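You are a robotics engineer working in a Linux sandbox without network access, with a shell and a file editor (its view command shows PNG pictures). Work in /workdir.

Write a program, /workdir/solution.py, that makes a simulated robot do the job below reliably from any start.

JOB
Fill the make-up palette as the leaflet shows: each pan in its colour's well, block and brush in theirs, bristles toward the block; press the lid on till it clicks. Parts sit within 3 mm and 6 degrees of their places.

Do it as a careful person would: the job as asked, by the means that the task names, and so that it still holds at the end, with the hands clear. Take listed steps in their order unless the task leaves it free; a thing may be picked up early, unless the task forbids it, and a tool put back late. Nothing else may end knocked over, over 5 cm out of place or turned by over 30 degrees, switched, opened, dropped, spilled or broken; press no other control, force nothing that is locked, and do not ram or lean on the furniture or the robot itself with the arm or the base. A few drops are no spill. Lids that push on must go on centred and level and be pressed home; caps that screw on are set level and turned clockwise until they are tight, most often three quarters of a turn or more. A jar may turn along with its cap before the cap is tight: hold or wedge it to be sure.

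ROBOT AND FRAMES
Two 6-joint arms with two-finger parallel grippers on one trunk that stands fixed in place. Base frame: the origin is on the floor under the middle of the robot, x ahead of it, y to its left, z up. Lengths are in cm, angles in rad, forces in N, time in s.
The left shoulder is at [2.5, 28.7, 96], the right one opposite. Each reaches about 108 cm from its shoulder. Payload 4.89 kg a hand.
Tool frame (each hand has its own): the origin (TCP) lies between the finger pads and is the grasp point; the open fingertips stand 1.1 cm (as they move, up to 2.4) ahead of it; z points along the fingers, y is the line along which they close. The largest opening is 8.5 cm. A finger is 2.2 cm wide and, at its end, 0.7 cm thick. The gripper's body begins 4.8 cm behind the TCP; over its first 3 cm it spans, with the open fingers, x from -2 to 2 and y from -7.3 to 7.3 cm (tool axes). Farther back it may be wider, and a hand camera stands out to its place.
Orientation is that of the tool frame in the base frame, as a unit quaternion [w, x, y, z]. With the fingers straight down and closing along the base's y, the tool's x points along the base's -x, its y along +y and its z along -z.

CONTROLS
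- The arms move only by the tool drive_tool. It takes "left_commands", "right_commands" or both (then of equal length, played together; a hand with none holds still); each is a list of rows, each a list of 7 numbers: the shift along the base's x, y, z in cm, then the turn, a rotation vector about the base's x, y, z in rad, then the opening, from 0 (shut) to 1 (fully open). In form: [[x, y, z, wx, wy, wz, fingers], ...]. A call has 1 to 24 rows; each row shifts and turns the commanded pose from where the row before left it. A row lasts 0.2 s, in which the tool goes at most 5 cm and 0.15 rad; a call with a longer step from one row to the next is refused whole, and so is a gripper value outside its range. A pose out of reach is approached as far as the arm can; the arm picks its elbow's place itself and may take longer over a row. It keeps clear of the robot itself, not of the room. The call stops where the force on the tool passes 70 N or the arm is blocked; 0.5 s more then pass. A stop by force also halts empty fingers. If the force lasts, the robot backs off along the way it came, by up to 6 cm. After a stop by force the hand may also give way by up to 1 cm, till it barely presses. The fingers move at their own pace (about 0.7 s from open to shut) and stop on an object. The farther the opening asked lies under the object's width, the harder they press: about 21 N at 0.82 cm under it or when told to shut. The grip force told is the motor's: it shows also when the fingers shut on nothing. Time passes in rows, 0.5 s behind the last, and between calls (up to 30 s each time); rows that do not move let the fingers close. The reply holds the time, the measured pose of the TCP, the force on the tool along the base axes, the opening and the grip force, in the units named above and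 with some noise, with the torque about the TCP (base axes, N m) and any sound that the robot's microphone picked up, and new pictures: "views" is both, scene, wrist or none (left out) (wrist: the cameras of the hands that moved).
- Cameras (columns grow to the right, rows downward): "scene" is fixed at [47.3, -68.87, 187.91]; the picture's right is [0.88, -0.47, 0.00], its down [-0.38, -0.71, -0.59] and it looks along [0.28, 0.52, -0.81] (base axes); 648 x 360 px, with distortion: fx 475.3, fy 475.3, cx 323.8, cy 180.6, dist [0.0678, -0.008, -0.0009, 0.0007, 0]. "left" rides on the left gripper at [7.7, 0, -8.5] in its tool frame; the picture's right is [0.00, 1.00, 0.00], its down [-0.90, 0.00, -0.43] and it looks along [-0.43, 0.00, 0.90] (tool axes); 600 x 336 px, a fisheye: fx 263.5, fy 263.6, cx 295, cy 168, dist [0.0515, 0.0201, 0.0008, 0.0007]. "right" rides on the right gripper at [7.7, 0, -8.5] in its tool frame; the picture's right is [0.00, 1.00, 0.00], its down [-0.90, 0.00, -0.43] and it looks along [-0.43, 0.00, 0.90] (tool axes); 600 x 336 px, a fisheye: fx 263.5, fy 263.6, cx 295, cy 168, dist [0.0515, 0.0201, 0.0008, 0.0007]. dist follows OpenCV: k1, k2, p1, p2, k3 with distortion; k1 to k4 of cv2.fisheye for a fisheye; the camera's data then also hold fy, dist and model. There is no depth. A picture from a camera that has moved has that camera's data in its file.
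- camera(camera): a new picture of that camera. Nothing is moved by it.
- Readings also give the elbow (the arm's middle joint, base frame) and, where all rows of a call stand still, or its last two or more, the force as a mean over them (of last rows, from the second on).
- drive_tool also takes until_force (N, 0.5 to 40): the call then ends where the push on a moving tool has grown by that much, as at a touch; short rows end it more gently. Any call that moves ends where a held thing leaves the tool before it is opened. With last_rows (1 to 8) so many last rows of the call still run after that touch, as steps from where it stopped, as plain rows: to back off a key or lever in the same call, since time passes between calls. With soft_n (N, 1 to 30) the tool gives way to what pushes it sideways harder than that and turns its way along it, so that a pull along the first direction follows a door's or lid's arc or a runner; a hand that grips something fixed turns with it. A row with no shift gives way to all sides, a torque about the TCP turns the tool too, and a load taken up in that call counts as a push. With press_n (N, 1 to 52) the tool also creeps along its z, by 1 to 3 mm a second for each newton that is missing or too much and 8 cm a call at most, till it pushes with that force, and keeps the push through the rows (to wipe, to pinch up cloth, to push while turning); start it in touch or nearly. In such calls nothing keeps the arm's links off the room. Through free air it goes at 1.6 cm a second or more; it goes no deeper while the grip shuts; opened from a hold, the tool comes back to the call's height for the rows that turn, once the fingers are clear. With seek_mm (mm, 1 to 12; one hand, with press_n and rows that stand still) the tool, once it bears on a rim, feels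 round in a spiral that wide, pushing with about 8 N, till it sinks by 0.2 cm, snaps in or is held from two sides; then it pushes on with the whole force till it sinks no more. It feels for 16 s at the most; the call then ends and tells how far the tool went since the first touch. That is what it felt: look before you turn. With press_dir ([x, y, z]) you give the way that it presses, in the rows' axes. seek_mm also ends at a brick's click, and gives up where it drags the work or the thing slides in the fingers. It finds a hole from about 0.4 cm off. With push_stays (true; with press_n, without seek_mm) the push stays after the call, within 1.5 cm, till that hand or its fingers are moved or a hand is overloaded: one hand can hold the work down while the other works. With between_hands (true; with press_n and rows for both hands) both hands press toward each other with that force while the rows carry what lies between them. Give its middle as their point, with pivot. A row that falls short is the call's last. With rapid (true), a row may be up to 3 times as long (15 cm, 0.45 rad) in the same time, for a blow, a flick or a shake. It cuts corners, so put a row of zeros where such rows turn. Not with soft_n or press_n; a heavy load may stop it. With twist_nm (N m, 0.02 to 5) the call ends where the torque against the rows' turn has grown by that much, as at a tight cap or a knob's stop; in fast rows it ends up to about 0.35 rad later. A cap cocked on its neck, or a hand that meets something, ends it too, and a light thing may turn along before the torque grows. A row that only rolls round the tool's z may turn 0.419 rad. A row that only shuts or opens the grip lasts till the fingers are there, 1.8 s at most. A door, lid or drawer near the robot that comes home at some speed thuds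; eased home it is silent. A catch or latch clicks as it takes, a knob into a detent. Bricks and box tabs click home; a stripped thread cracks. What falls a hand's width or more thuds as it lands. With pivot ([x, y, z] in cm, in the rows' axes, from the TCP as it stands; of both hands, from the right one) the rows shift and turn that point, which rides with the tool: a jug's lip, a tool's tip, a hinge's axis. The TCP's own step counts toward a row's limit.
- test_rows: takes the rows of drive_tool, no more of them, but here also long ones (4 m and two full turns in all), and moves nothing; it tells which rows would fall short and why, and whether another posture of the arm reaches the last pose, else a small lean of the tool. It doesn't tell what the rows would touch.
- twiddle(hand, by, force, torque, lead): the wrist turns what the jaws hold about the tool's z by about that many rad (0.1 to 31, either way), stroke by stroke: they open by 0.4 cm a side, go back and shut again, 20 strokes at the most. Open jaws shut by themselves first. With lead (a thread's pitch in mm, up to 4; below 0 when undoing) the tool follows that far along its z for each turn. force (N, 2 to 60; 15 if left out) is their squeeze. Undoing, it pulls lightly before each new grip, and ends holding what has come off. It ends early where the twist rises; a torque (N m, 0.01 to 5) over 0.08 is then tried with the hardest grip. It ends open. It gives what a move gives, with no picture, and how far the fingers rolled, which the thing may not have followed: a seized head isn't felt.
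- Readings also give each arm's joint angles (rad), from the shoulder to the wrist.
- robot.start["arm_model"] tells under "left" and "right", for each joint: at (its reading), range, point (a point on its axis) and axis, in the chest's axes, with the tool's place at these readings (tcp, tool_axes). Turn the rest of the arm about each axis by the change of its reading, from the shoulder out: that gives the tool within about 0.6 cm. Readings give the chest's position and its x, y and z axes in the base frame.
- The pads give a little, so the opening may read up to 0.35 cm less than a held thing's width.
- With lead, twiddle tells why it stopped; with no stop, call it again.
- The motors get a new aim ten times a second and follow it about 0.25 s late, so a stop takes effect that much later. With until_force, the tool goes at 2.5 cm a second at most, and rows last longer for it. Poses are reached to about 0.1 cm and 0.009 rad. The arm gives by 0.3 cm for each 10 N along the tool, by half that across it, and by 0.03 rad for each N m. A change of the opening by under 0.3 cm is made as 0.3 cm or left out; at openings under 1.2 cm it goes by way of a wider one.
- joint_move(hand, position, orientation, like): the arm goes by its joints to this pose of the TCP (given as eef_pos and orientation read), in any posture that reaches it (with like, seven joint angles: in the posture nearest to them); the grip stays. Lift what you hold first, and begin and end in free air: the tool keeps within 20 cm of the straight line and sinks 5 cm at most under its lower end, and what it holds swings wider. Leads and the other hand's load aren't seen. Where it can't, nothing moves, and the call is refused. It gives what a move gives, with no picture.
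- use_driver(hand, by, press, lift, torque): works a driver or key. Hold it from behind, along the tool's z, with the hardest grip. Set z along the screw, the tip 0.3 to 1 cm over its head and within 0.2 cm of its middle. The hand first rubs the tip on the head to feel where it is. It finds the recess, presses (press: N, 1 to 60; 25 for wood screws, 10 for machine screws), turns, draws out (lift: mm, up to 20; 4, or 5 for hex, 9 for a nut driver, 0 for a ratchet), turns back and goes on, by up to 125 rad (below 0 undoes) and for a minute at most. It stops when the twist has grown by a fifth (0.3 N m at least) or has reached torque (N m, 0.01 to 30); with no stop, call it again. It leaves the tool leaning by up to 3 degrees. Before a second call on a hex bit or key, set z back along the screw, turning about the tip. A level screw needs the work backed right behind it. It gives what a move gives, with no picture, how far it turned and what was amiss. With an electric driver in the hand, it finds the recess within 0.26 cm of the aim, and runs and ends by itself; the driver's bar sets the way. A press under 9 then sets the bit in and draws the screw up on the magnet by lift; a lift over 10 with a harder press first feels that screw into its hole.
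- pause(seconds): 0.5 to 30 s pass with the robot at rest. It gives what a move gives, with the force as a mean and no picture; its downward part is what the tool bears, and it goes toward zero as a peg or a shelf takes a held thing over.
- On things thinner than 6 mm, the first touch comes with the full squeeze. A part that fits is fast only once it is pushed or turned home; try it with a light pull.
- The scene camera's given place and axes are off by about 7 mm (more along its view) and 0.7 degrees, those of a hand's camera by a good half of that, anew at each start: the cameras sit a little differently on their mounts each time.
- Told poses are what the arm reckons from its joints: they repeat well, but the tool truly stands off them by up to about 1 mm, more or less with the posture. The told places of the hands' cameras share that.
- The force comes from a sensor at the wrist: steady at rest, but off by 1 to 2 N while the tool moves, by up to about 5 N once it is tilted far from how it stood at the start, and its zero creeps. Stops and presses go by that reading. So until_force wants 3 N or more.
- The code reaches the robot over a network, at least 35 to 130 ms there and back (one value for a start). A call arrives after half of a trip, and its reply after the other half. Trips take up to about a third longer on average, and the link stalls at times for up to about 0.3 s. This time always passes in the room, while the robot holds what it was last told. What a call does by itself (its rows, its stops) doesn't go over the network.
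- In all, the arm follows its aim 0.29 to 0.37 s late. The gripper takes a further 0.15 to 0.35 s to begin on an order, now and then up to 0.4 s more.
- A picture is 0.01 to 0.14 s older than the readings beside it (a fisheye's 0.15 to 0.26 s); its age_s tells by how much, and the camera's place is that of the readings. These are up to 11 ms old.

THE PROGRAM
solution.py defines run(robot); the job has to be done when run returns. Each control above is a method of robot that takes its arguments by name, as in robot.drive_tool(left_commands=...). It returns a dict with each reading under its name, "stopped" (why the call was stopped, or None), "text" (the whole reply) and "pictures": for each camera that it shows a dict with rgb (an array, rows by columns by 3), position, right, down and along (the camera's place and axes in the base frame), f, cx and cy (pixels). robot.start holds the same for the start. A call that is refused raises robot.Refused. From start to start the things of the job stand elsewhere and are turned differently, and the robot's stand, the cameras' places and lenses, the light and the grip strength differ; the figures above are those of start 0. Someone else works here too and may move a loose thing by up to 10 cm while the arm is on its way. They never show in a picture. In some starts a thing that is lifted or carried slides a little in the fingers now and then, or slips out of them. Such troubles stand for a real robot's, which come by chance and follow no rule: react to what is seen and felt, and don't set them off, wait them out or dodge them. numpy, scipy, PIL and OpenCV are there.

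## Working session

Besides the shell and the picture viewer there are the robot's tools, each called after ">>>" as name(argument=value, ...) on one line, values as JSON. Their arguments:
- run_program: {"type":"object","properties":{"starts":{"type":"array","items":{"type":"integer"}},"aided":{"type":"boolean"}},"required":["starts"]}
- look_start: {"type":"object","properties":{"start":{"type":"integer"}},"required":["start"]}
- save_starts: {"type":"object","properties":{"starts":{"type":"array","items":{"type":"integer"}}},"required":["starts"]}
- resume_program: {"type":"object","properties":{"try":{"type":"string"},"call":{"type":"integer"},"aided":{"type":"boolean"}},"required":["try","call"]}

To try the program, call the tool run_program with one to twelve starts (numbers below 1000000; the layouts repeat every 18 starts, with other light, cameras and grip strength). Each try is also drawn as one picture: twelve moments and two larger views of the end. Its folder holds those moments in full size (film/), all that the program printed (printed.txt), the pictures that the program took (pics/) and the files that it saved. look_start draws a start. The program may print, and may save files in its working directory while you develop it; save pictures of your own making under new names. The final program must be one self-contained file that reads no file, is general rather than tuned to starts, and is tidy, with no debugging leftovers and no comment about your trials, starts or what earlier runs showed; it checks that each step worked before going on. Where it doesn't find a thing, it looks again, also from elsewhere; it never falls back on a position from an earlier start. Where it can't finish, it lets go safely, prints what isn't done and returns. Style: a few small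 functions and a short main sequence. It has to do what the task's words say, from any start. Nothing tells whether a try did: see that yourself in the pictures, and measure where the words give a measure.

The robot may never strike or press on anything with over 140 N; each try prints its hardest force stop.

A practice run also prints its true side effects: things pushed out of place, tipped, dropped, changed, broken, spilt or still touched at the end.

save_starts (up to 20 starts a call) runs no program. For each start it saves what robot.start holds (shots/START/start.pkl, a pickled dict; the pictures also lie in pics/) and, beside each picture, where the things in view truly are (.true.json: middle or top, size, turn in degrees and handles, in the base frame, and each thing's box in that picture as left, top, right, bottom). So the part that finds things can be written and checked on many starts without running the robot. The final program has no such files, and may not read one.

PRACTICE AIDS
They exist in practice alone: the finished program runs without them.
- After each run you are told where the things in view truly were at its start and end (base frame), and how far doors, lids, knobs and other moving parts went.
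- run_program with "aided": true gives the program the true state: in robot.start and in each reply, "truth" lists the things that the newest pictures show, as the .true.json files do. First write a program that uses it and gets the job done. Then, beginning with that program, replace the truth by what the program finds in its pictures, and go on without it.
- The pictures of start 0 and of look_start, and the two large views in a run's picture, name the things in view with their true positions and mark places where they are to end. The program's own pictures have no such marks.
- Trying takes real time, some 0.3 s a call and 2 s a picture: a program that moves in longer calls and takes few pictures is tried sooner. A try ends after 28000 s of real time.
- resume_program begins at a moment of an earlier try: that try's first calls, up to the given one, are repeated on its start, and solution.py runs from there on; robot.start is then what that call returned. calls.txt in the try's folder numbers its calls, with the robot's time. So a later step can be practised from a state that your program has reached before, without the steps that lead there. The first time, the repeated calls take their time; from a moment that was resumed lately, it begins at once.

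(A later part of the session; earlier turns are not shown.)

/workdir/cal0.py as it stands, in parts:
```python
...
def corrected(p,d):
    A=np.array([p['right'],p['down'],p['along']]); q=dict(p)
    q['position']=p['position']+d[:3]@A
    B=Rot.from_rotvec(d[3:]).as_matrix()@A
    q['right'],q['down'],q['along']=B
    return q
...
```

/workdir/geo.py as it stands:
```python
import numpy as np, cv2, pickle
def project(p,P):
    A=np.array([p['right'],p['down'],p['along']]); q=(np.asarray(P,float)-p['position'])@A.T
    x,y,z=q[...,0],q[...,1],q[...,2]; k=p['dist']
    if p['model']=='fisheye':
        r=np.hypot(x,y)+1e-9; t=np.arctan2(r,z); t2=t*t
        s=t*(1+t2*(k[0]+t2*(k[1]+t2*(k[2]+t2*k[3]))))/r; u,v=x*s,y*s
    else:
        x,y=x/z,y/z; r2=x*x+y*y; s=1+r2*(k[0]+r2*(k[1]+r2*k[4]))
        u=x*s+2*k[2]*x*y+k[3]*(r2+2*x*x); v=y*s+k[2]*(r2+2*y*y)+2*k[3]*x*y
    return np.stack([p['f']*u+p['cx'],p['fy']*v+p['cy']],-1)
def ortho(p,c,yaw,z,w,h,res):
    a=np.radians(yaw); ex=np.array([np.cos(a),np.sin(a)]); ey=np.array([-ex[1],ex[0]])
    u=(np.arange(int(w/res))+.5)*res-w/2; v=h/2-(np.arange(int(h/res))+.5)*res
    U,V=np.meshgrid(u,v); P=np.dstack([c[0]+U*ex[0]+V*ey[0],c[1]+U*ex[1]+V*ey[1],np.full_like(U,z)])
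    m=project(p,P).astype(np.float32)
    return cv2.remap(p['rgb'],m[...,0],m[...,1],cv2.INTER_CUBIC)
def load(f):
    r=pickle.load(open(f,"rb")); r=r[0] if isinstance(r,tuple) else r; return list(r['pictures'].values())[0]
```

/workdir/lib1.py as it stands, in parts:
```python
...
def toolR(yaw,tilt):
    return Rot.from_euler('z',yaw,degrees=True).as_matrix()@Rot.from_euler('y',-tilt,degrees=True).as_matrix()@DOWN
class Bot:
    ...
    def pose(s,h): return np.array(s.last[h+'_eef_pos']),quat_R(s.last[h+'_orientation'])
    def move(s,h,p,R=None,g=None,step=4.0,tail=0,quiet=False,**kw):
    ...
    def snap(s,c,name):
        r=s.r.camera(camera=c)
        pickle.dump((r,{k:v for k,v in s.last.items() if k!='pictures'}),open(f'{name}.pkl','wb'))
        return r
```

View /workdir/tmp/a.png

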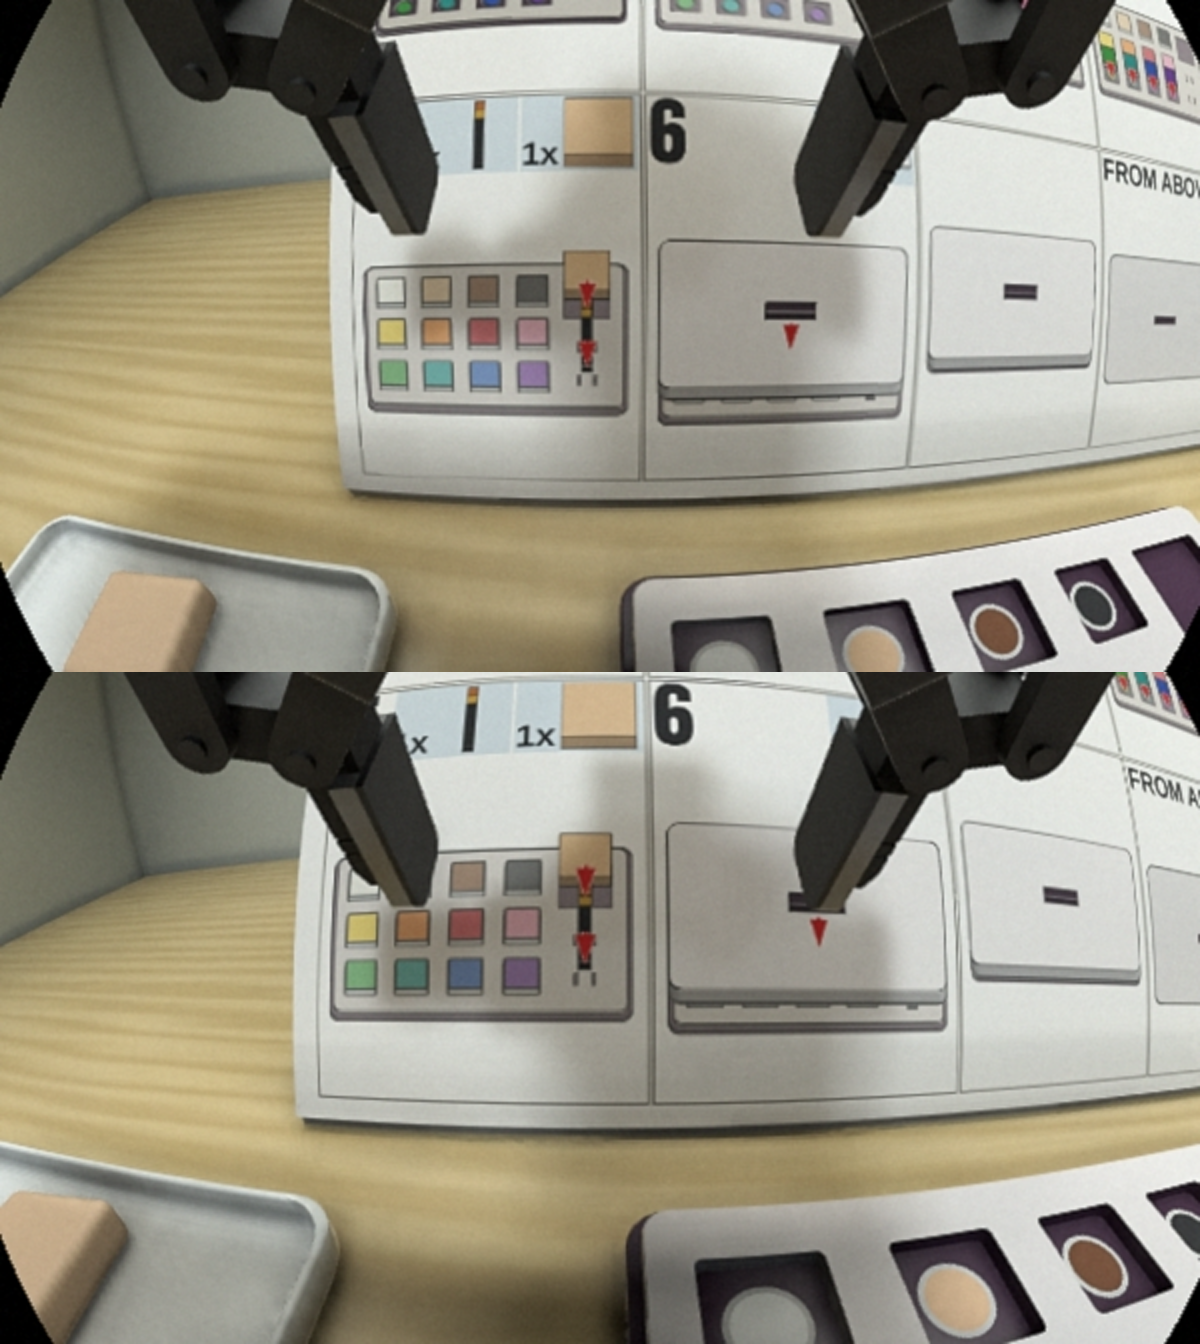

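View /workdir/tmp/b.png

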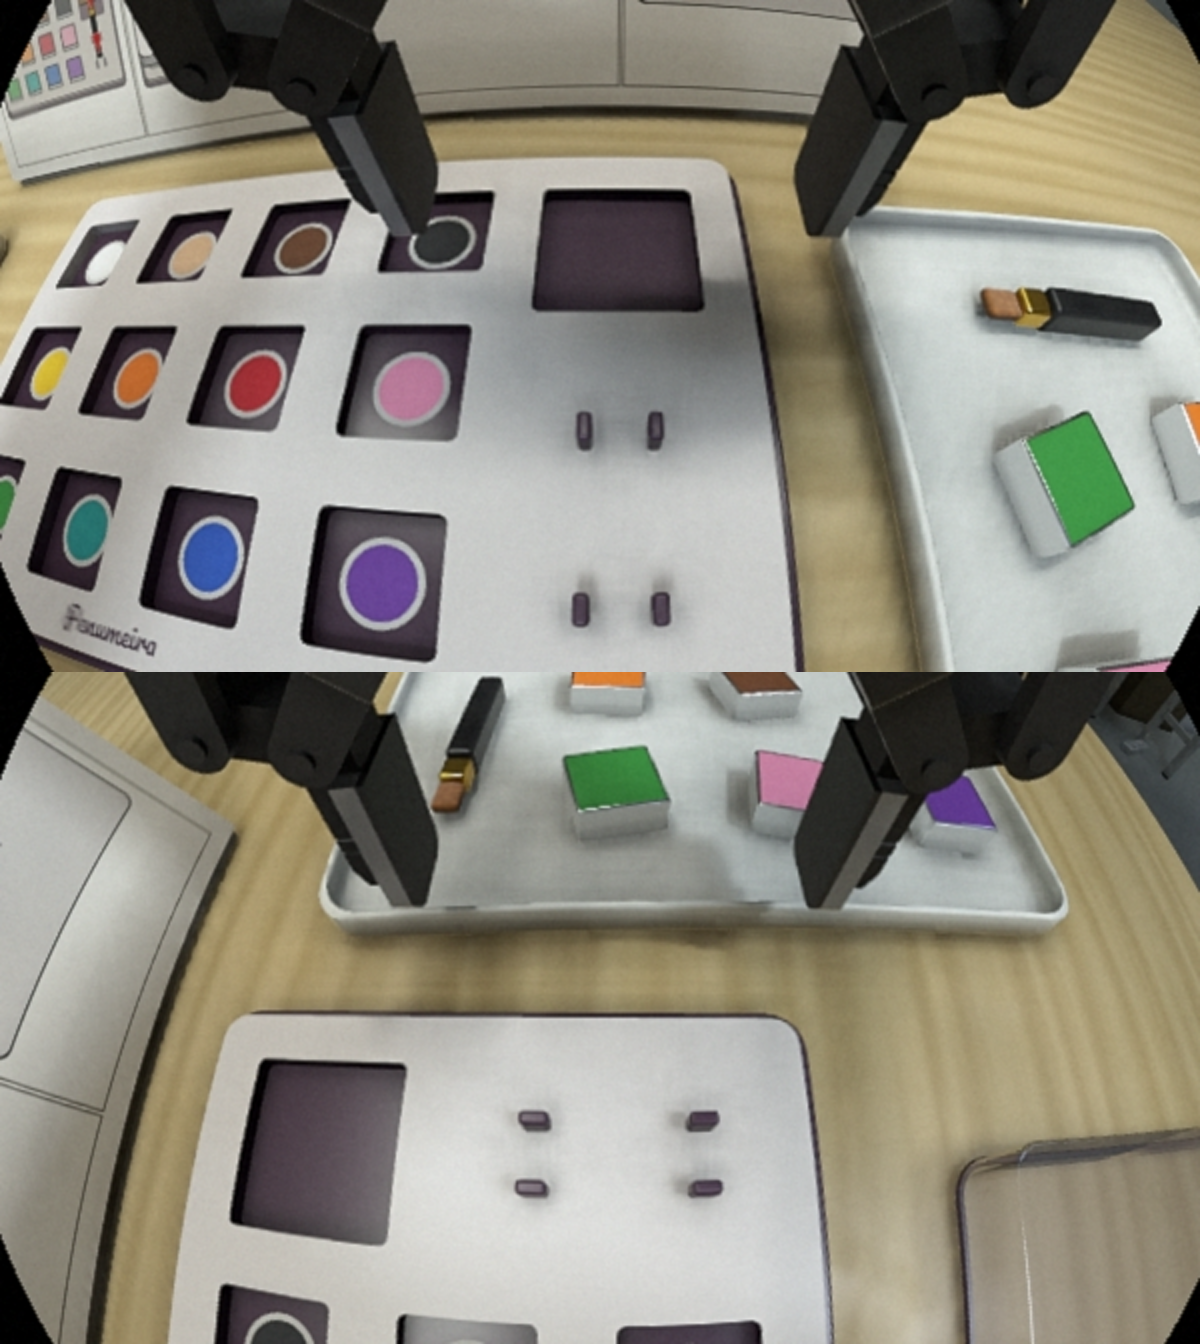

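View /workdir/tmp/d.png

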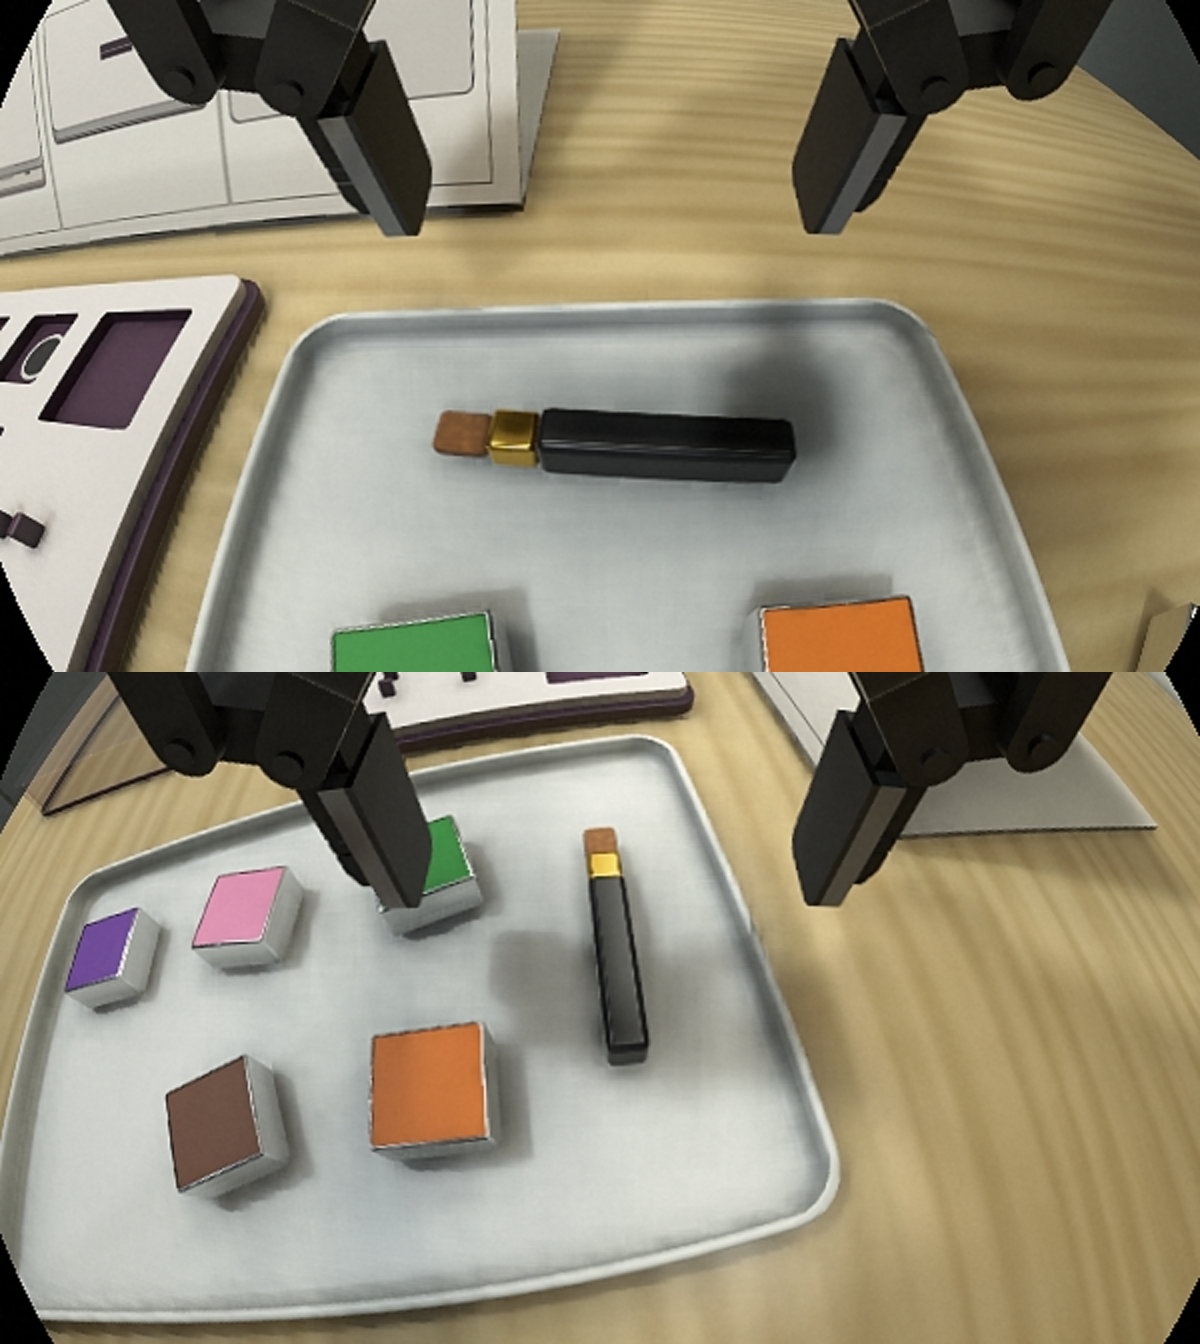

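```bash
cd /workdir; cat > m1.py <<'EOF'
from geo import *
from cal0 import corrected
dL=np.r_[0.093,-0.252,0.278,np.radians([0.25,-0.3,0.63])]
D='runs/006_start7/'
def grid(o,res):
    o=o.copy(); h,w=o.shape[:2]; k=int(round(1/res))
    for i in range(-30,31):
        for y in range(0,h,8): cv2.circle(o,(w//2+i*k,y),0,(255,0,0) if i%5 else (0,0,255))
        for x in range(0,w,8): cv2.circle(o,(x,h//2+i*k),0,(255,0,0) if i%5 else (0,0,255))
    return o
ims=[]
for n,z in [('peg0',75.13),('peg1',75.13),('peg2',75.13),('peg1',75.93)]:
    p=corrected(load(D+n+'.pkl'),dL); a=np.radians(-89.41)
    c=np.array([88.36,14.69])+8.6*np.array([np.cos(a),np.sin(a)])
    ims.append(grid(ortho(p,c,-89.41,z,6,16,1/60),1/60))
cv2.imwrite('tmp/a.png',np.hstack(ims)[:,:,::-1])
# leaflet panel: undistort toward it, then homography from the pans
p=load(D+'leaf1.pkl'); A=np.array([p['right'],p['down'],p['along']])
u=np.linspace(.02,.62,1200); v=np.linspace(-.2,.25,900); U,V=np.meshgrid(-u+.58-.04,-v+.05)
m=project(p,p['position']+np.dstack([U,V,np.ones_like(U)])@A).astype(np.float32)
cv2.imwrite('tmp/b.png',cv2.remap(p['rgb'],m[...,0],m[...,1],cv2.INTER_CUBIC)[:,:,::-1])
ims=[]
for n in ['brush0','brush1','brush2']:
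    ims.append(grid(ortho(load(D+n+'.pkl'),(90.6,-7.9),-94,75.6,10,4,1/100),1/100))
cv2.imwrite('tmp/d.png',np.vstack(ims)[:,:,::-1])
EOF
python3 m1.py
```

```text
(no output)
```

View /workdir/tmp/a.png

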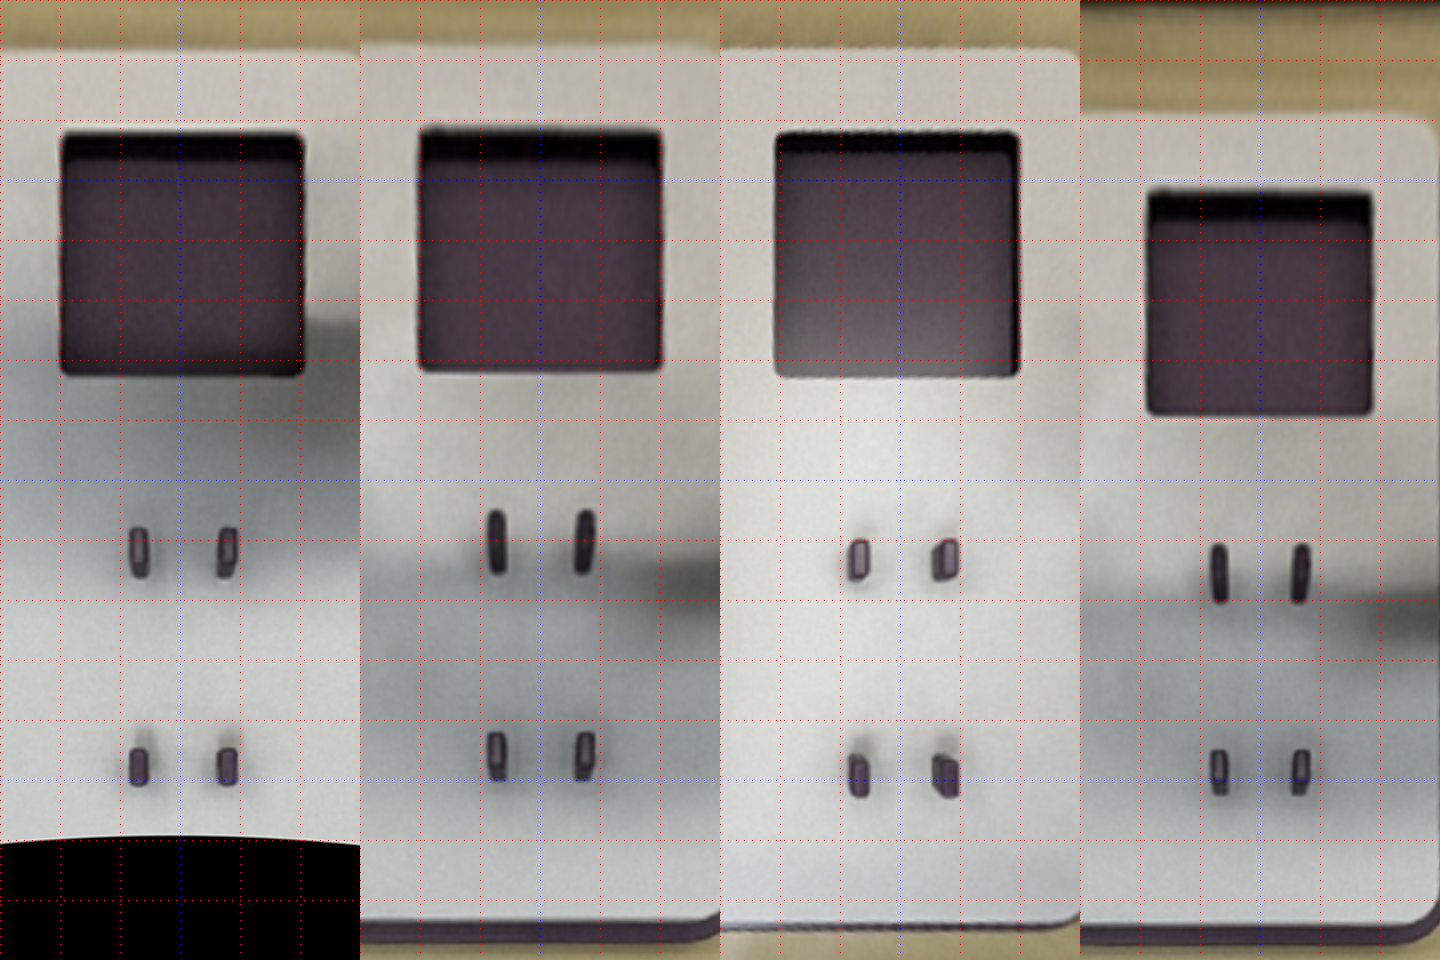

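View /workdir/tmp/b.png

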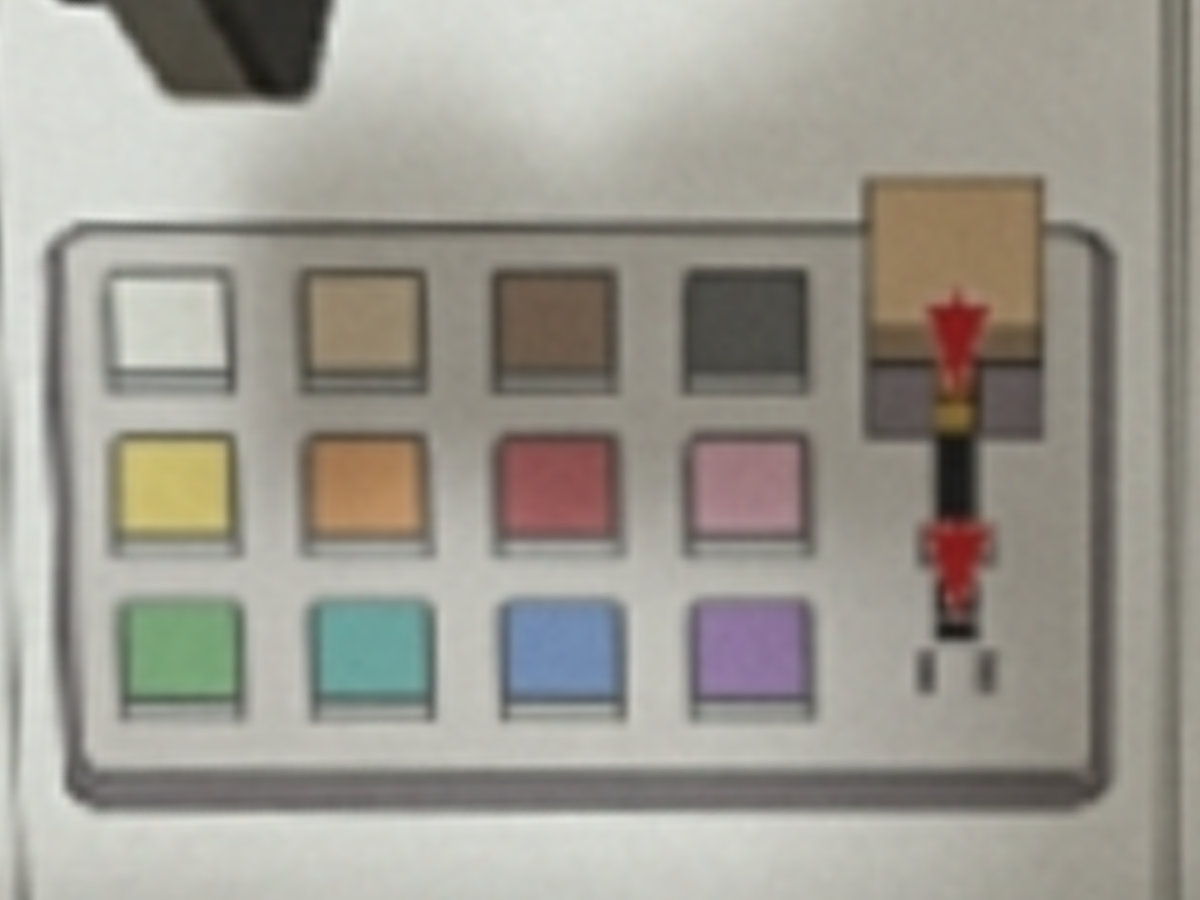

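View /workdir/tmp/d.png

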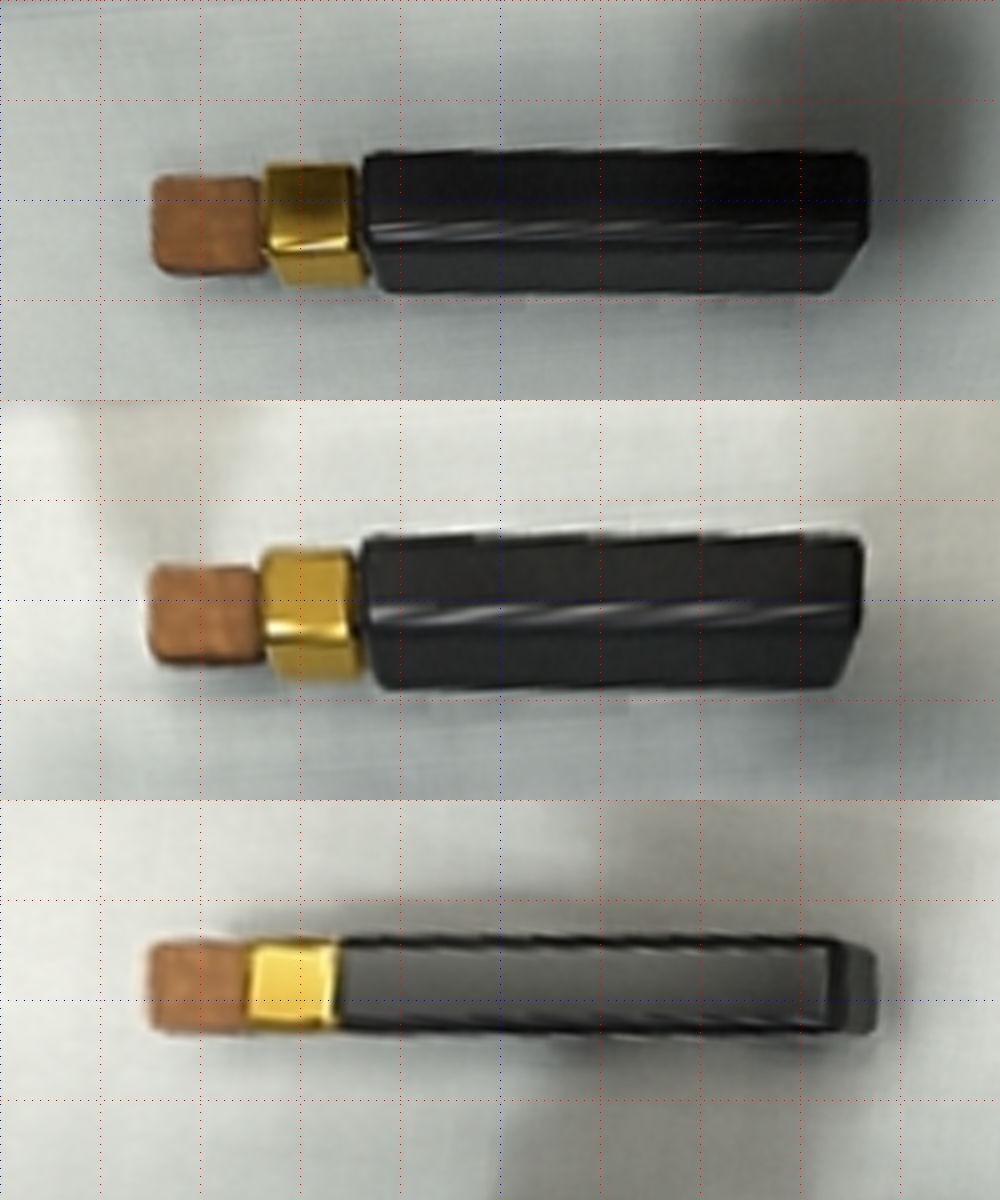

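View /workdir/tmp/c.png

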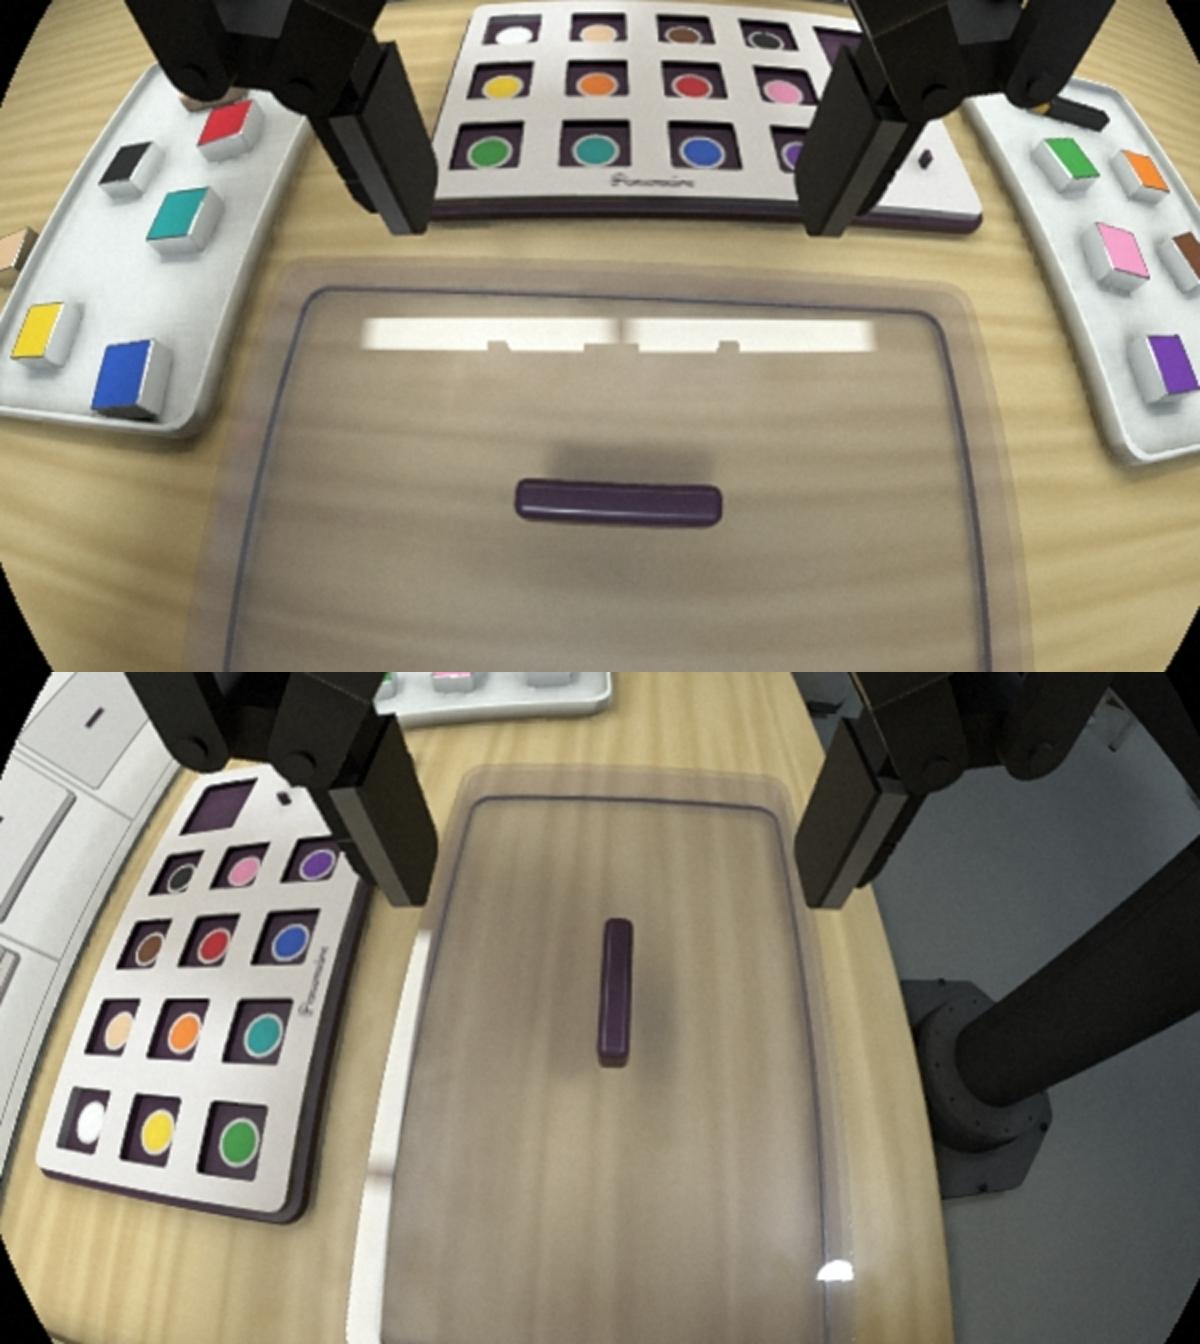

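```bash
cd /workdir; cat > m2.py <<'EOF'
from geo import *
from cal0 import corrected
D='runs/006_start7/'
L=lambda n: cv2.rotate(load(f'{D}{n}.pkl')['rgb'],cv2.ROTATE_180)
cv2.imwrite('tmp/a.png',np.vstack([cv2.resize(L(n)[60:260,150:450],None,fx=3.5,fy=3.5,interpolation=cv2.INTER_CUBIC) for n in ('leaf4','leaf5')])[:,:,::-1])
EOF
python3 m2.py
```

```text
(no output)
```

View /workdir/tmp/a.png

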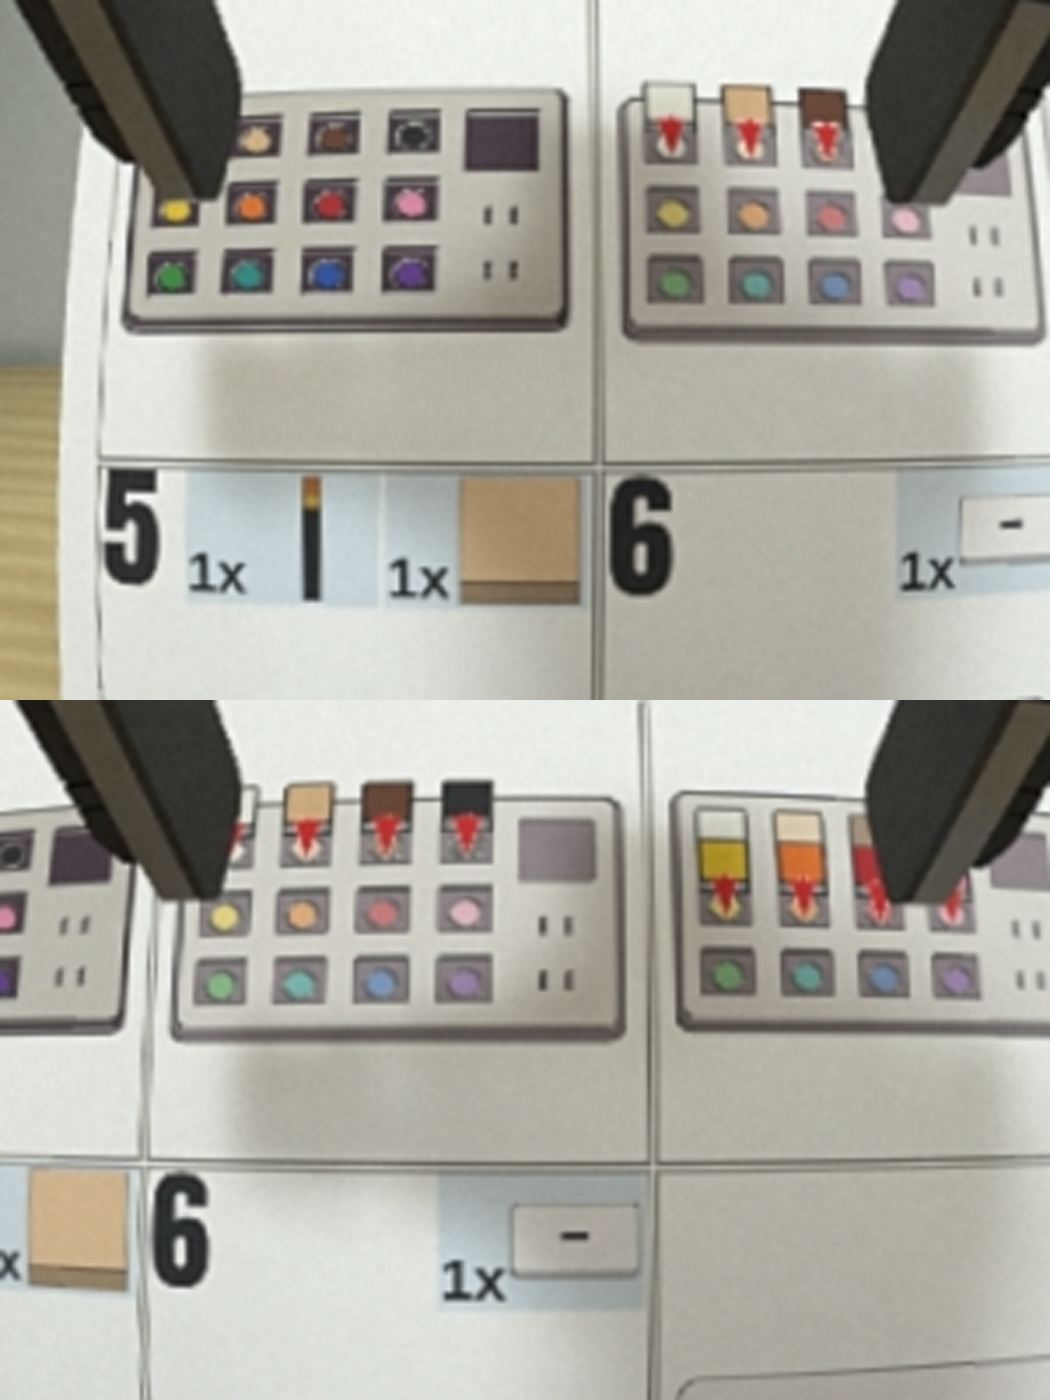

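```bash
cd /workdir; cat > m3.py <<'EOF'
from m1 import *
ims=[]
for n,z in [('lid1',74.0),('lid2',74.0)]:
    p=corrected(load(D+n+'.pkl'),dL)
    ims.append(grid(ortho(p,(69.9,18.8),-92,z,28,18,1/40),1/40))
cv2.imwrite('tmp/a.png',np.vstack(ims)[:,:,::-1])
ims=[]
for n in ['lid0','lid1','lid2','lid3','lid4','lid5']:
    p=corrected(load(D+n+'.pkl'),dL)
    ims.append(grid(ortho(p,(69.9,18.8),-92,77.8,8,4,1/80),1/80))
cv2.imwrite('tmp/b.png',np.vstack([np.hstack(ims[i*2:i*2+2]) for i in range(3)])[:,:,::-1])
EOF
python3 m3.py
```

```text
(no output)
```

View /workdir/tmp/a.png

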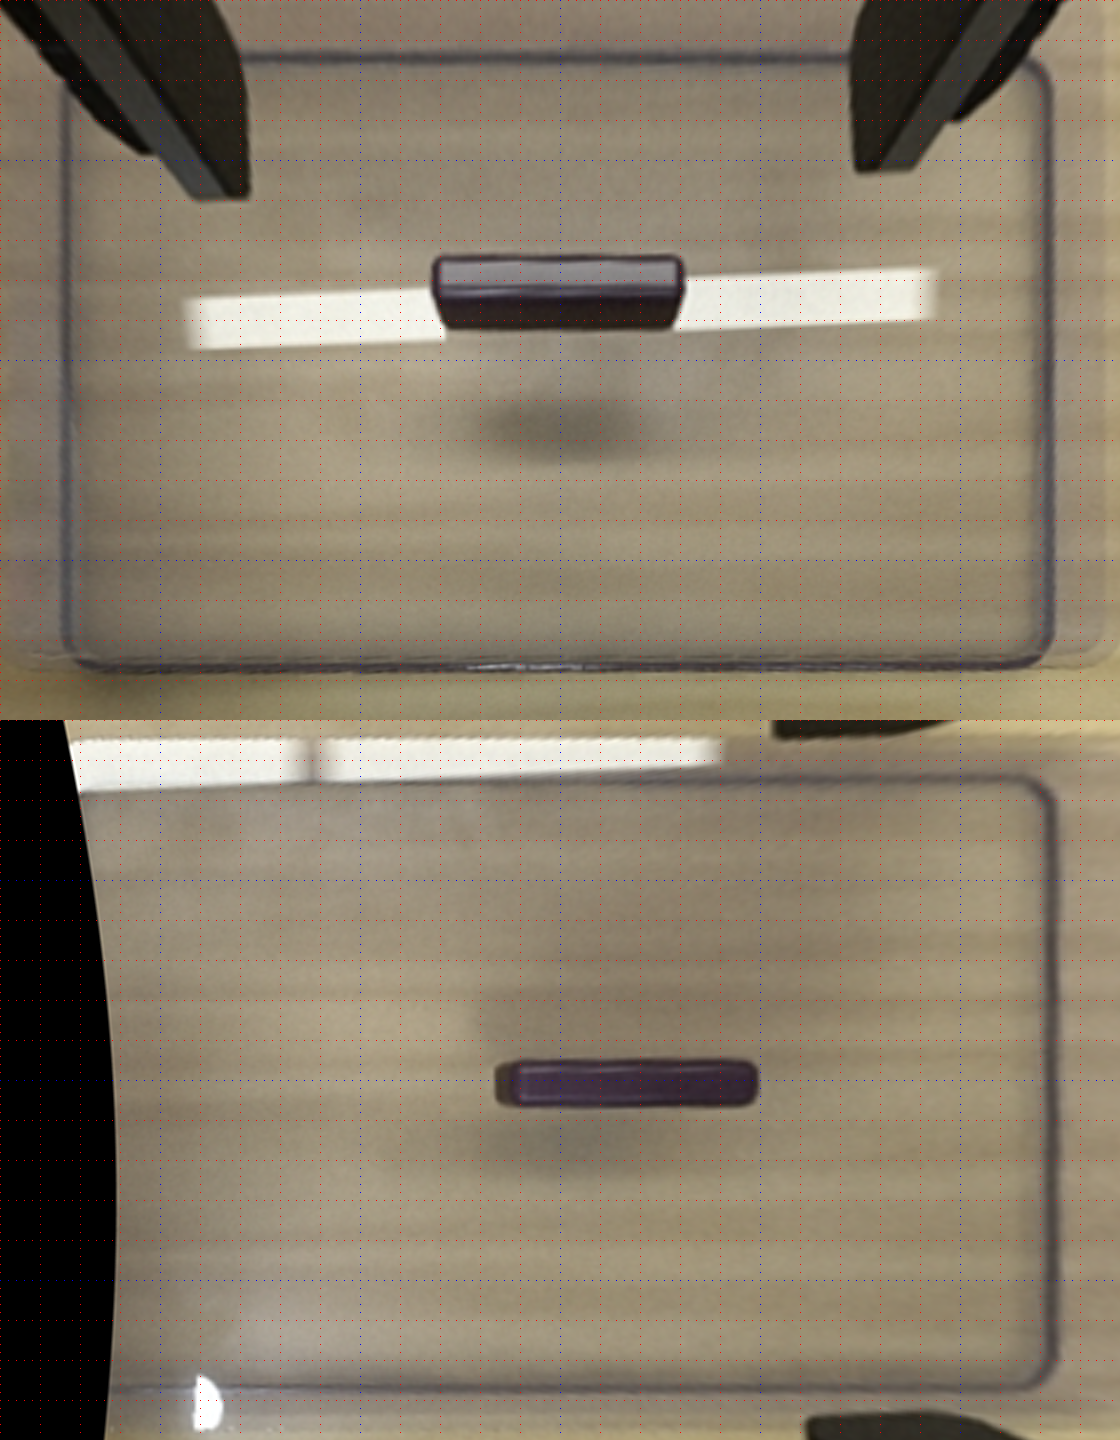

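View /workdir/tmp/b.png

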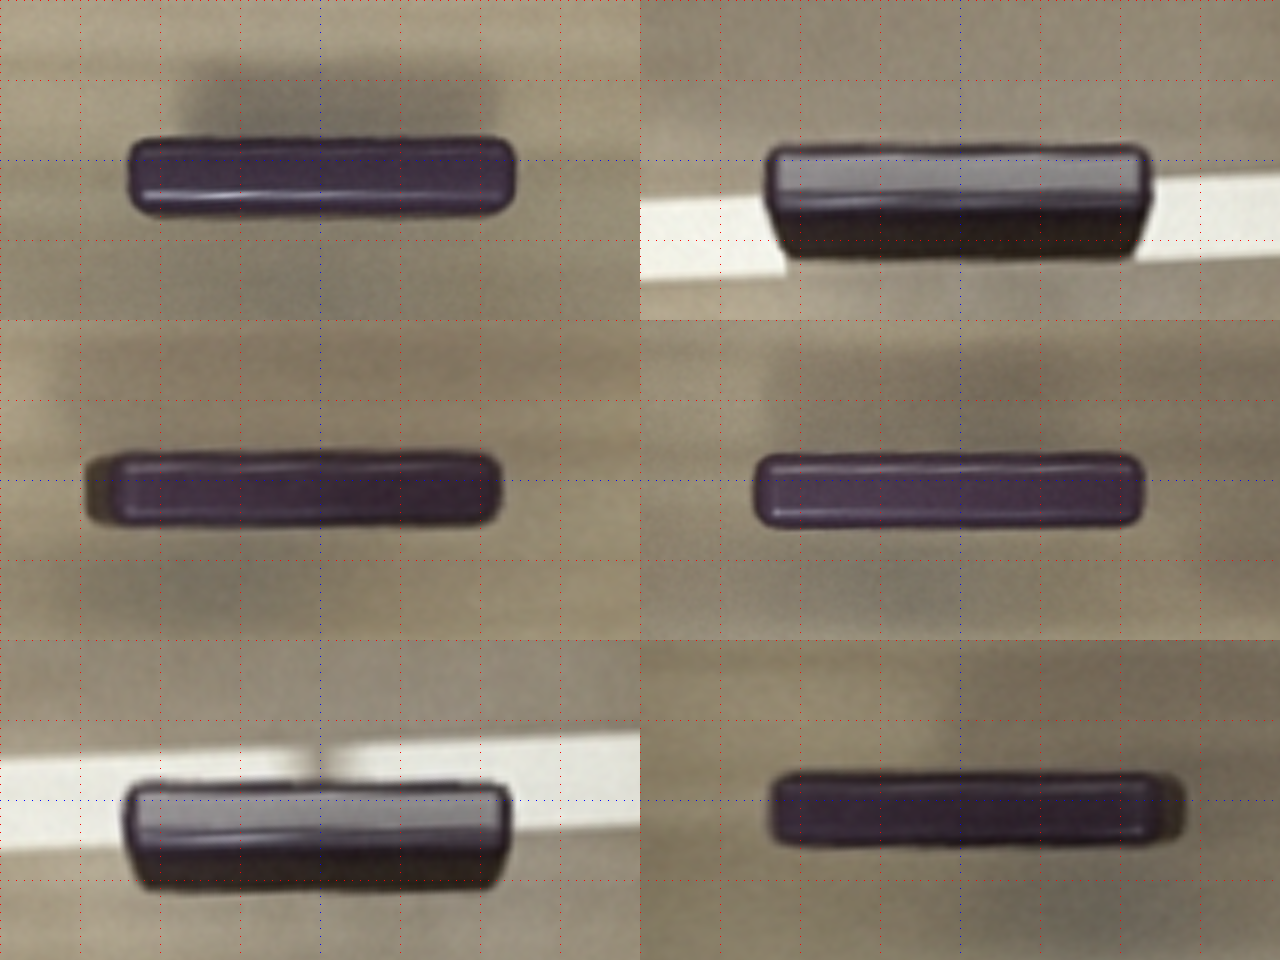

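```bash
cd /workdir; cat lib1.py > solution.py; cat >> solution.py <<'EOF'
def tr(r,*names): return [(t['name'],t['centre'],t['yaw'],t['tilt'],t['foot_top_z']) for t in r['truth'] if t['name'] in names]
def run(robot):
    b=Bot(robot); h='left'
    T={t['name']:t for t in robot.start['truth']}
    c=np.array([88.36,14.69]); a=np.radians(-89.6); Rc=np.array([[np.cos(a),-np.sin(a)],[np.sin(a),np.cos(a)]])
    def probe(w,R,zhi,zlo,f=3):
        b.move(h,[*w,zhi+.5],R,quiet=True); b.move(h,[*w,zhi],R,quiet=True,step=.25)
        p=b.pose(h)[0]
        b.move(h,[*w,zlo],R,step=.1,until_force=f,quiet=True)
        print('probe',(p[:2]-w0).round(2),'->',(b.pose(h)[0]-[*w0,0]).round(2),b.last[h+'_contact_force'],'STOP' if b.last['stopped'] else 'free')
        b.move(h,[*b.cmd[h][0][:2],zhi+.5],R,quiet=True)
    t=T['teal pan']; p=np.array(t['centre']); R=toolR(1,0)
    b.move(h,[p[0],p[1],82],R,g=0.42)
    b.move(h,[p[0],p[1],74.4+.6+2.36],R,step=2,tail=1)
    b.move(h,b.cmd[h][0],g=0,tail=3)
    b.move(h,[p[0],p[1],82],R,tail=1)
    w0=c+Rc@[-5,-4.4]; R=toolR(.4,0)
    b.move(h,[*w0,82],R)
    for dy in np.arange(-.16,.13,.035): probe(w0+[-.04,dy],R,78.4,77.85)
    for dx in np.arange(-.2,.13,.035): probe(w0+[dx,-.06],R,78.4,77.85)
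    b.move(h,[*(w0+[-.04,-.06]),78.4],R); b.move(h,[*(w0+[-.04,-.06]),77],R,step=.1,until_force=5)
    b.move(h,b.cmd[h][0],g=0.41,tail=3); b.move(h,[*w0,80],R); b.move(h,[*w0,80],R,g=0,tail=3)
    b.move(h,[*w0,78.6],R);r=b.move(h,[*w0,77],R,step=.1,until_force=25); print(r['text'][-300:])
    b.move(h,[*w0,82],R)
    # block
    t=T['blending block']; p=np.array(t['centre']); R=toolR(6,0)
    b.move(h,[p[0],p[1],82],R,g=0.6); b.snap(h,'block0')
    b.move(h,[p[0],p[1],74.4+.6+2.25],R,step=2,tail=1); b.snap(h,'block1')
    b.move(h,b.cmd[h][0],g=0,tail=3); b.snap(h,'block2')
    b.move(h,[p[0],p[1],82],R,tail=1)
    w0=c+Rc@[8.6,3.8]; R=toolR(.4,0)
    b.move(h,[*w0,82],R)
    b.move(h,[*w0,78.4],R,tail=1); b.snap(h,'block3')
    b.move(h,[*w0,77],R,step=.1,until_force=4); r=b.snap(h,'block4'); print(tr(r,'blending block'))
    b.move(h,b.cmd[h][0],g=0.55,tail=3); b.move(h,[*w0,82],R); r=b.snap(h,'block5'); print(tr(r,'blending block'))
    # lid
    t=T['palette lid']; p=np.array([69.8,18.75]); R=toolR(-92,0)
    b.move(h,[*p,83],R,g=0.3); b.snap(h,'lid0')
    b.move(h,[*p,76.55+2.37],R,step=2,tail=1);
    b.move(h,b.cmd[h][0],g=0,tail=3); b.snap(h,'lid1')
    b.move(h,[*p,83],R,tail=2); r=b.snap(h,'lid2'); print(tr(r,'palette lid'))
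    w0=c; R=toolR(-89.6,0)
    b.move(h,[*w0,83],R); b.move(h,[*w0,80.5],R,tail=2); r=b.snap(h,'lid3'); print(tr(r,'palette lid'))
    for dx,dy in [(0,0),(.1,0),(-.1,0),(.2,0),(-.2,0),(0,.1),(0,-.1),(0,.2),(0,-.2)]:
        probe(w0+[dx,dy],R,80.5,79.0,4);print(tr(robot.pause(seconds=.5),'palette lid','palette case'))
    b.move(h,[*w0,80.5],R); b.move(h,[*w0,79],R,step=.1,until_force=5); r=b.snap(h,'lid4'); print(tr(r,'palette lid'))
    for k in range(6):
        r=b.move(h,b.cmd[h][0]-[0,0,.25],R,step=.1); print(tr(r,'palette lid'))
    print(r['text'])
    b.move(h,b.cmd[h][0]+[0,0,.5],g=0.3,tail=3); b.move(h,[*w0,84],R); r=b.snap(h,'lid5'); print(tr(r,'palette lid'))
EOF
```

```text
(no output)
```

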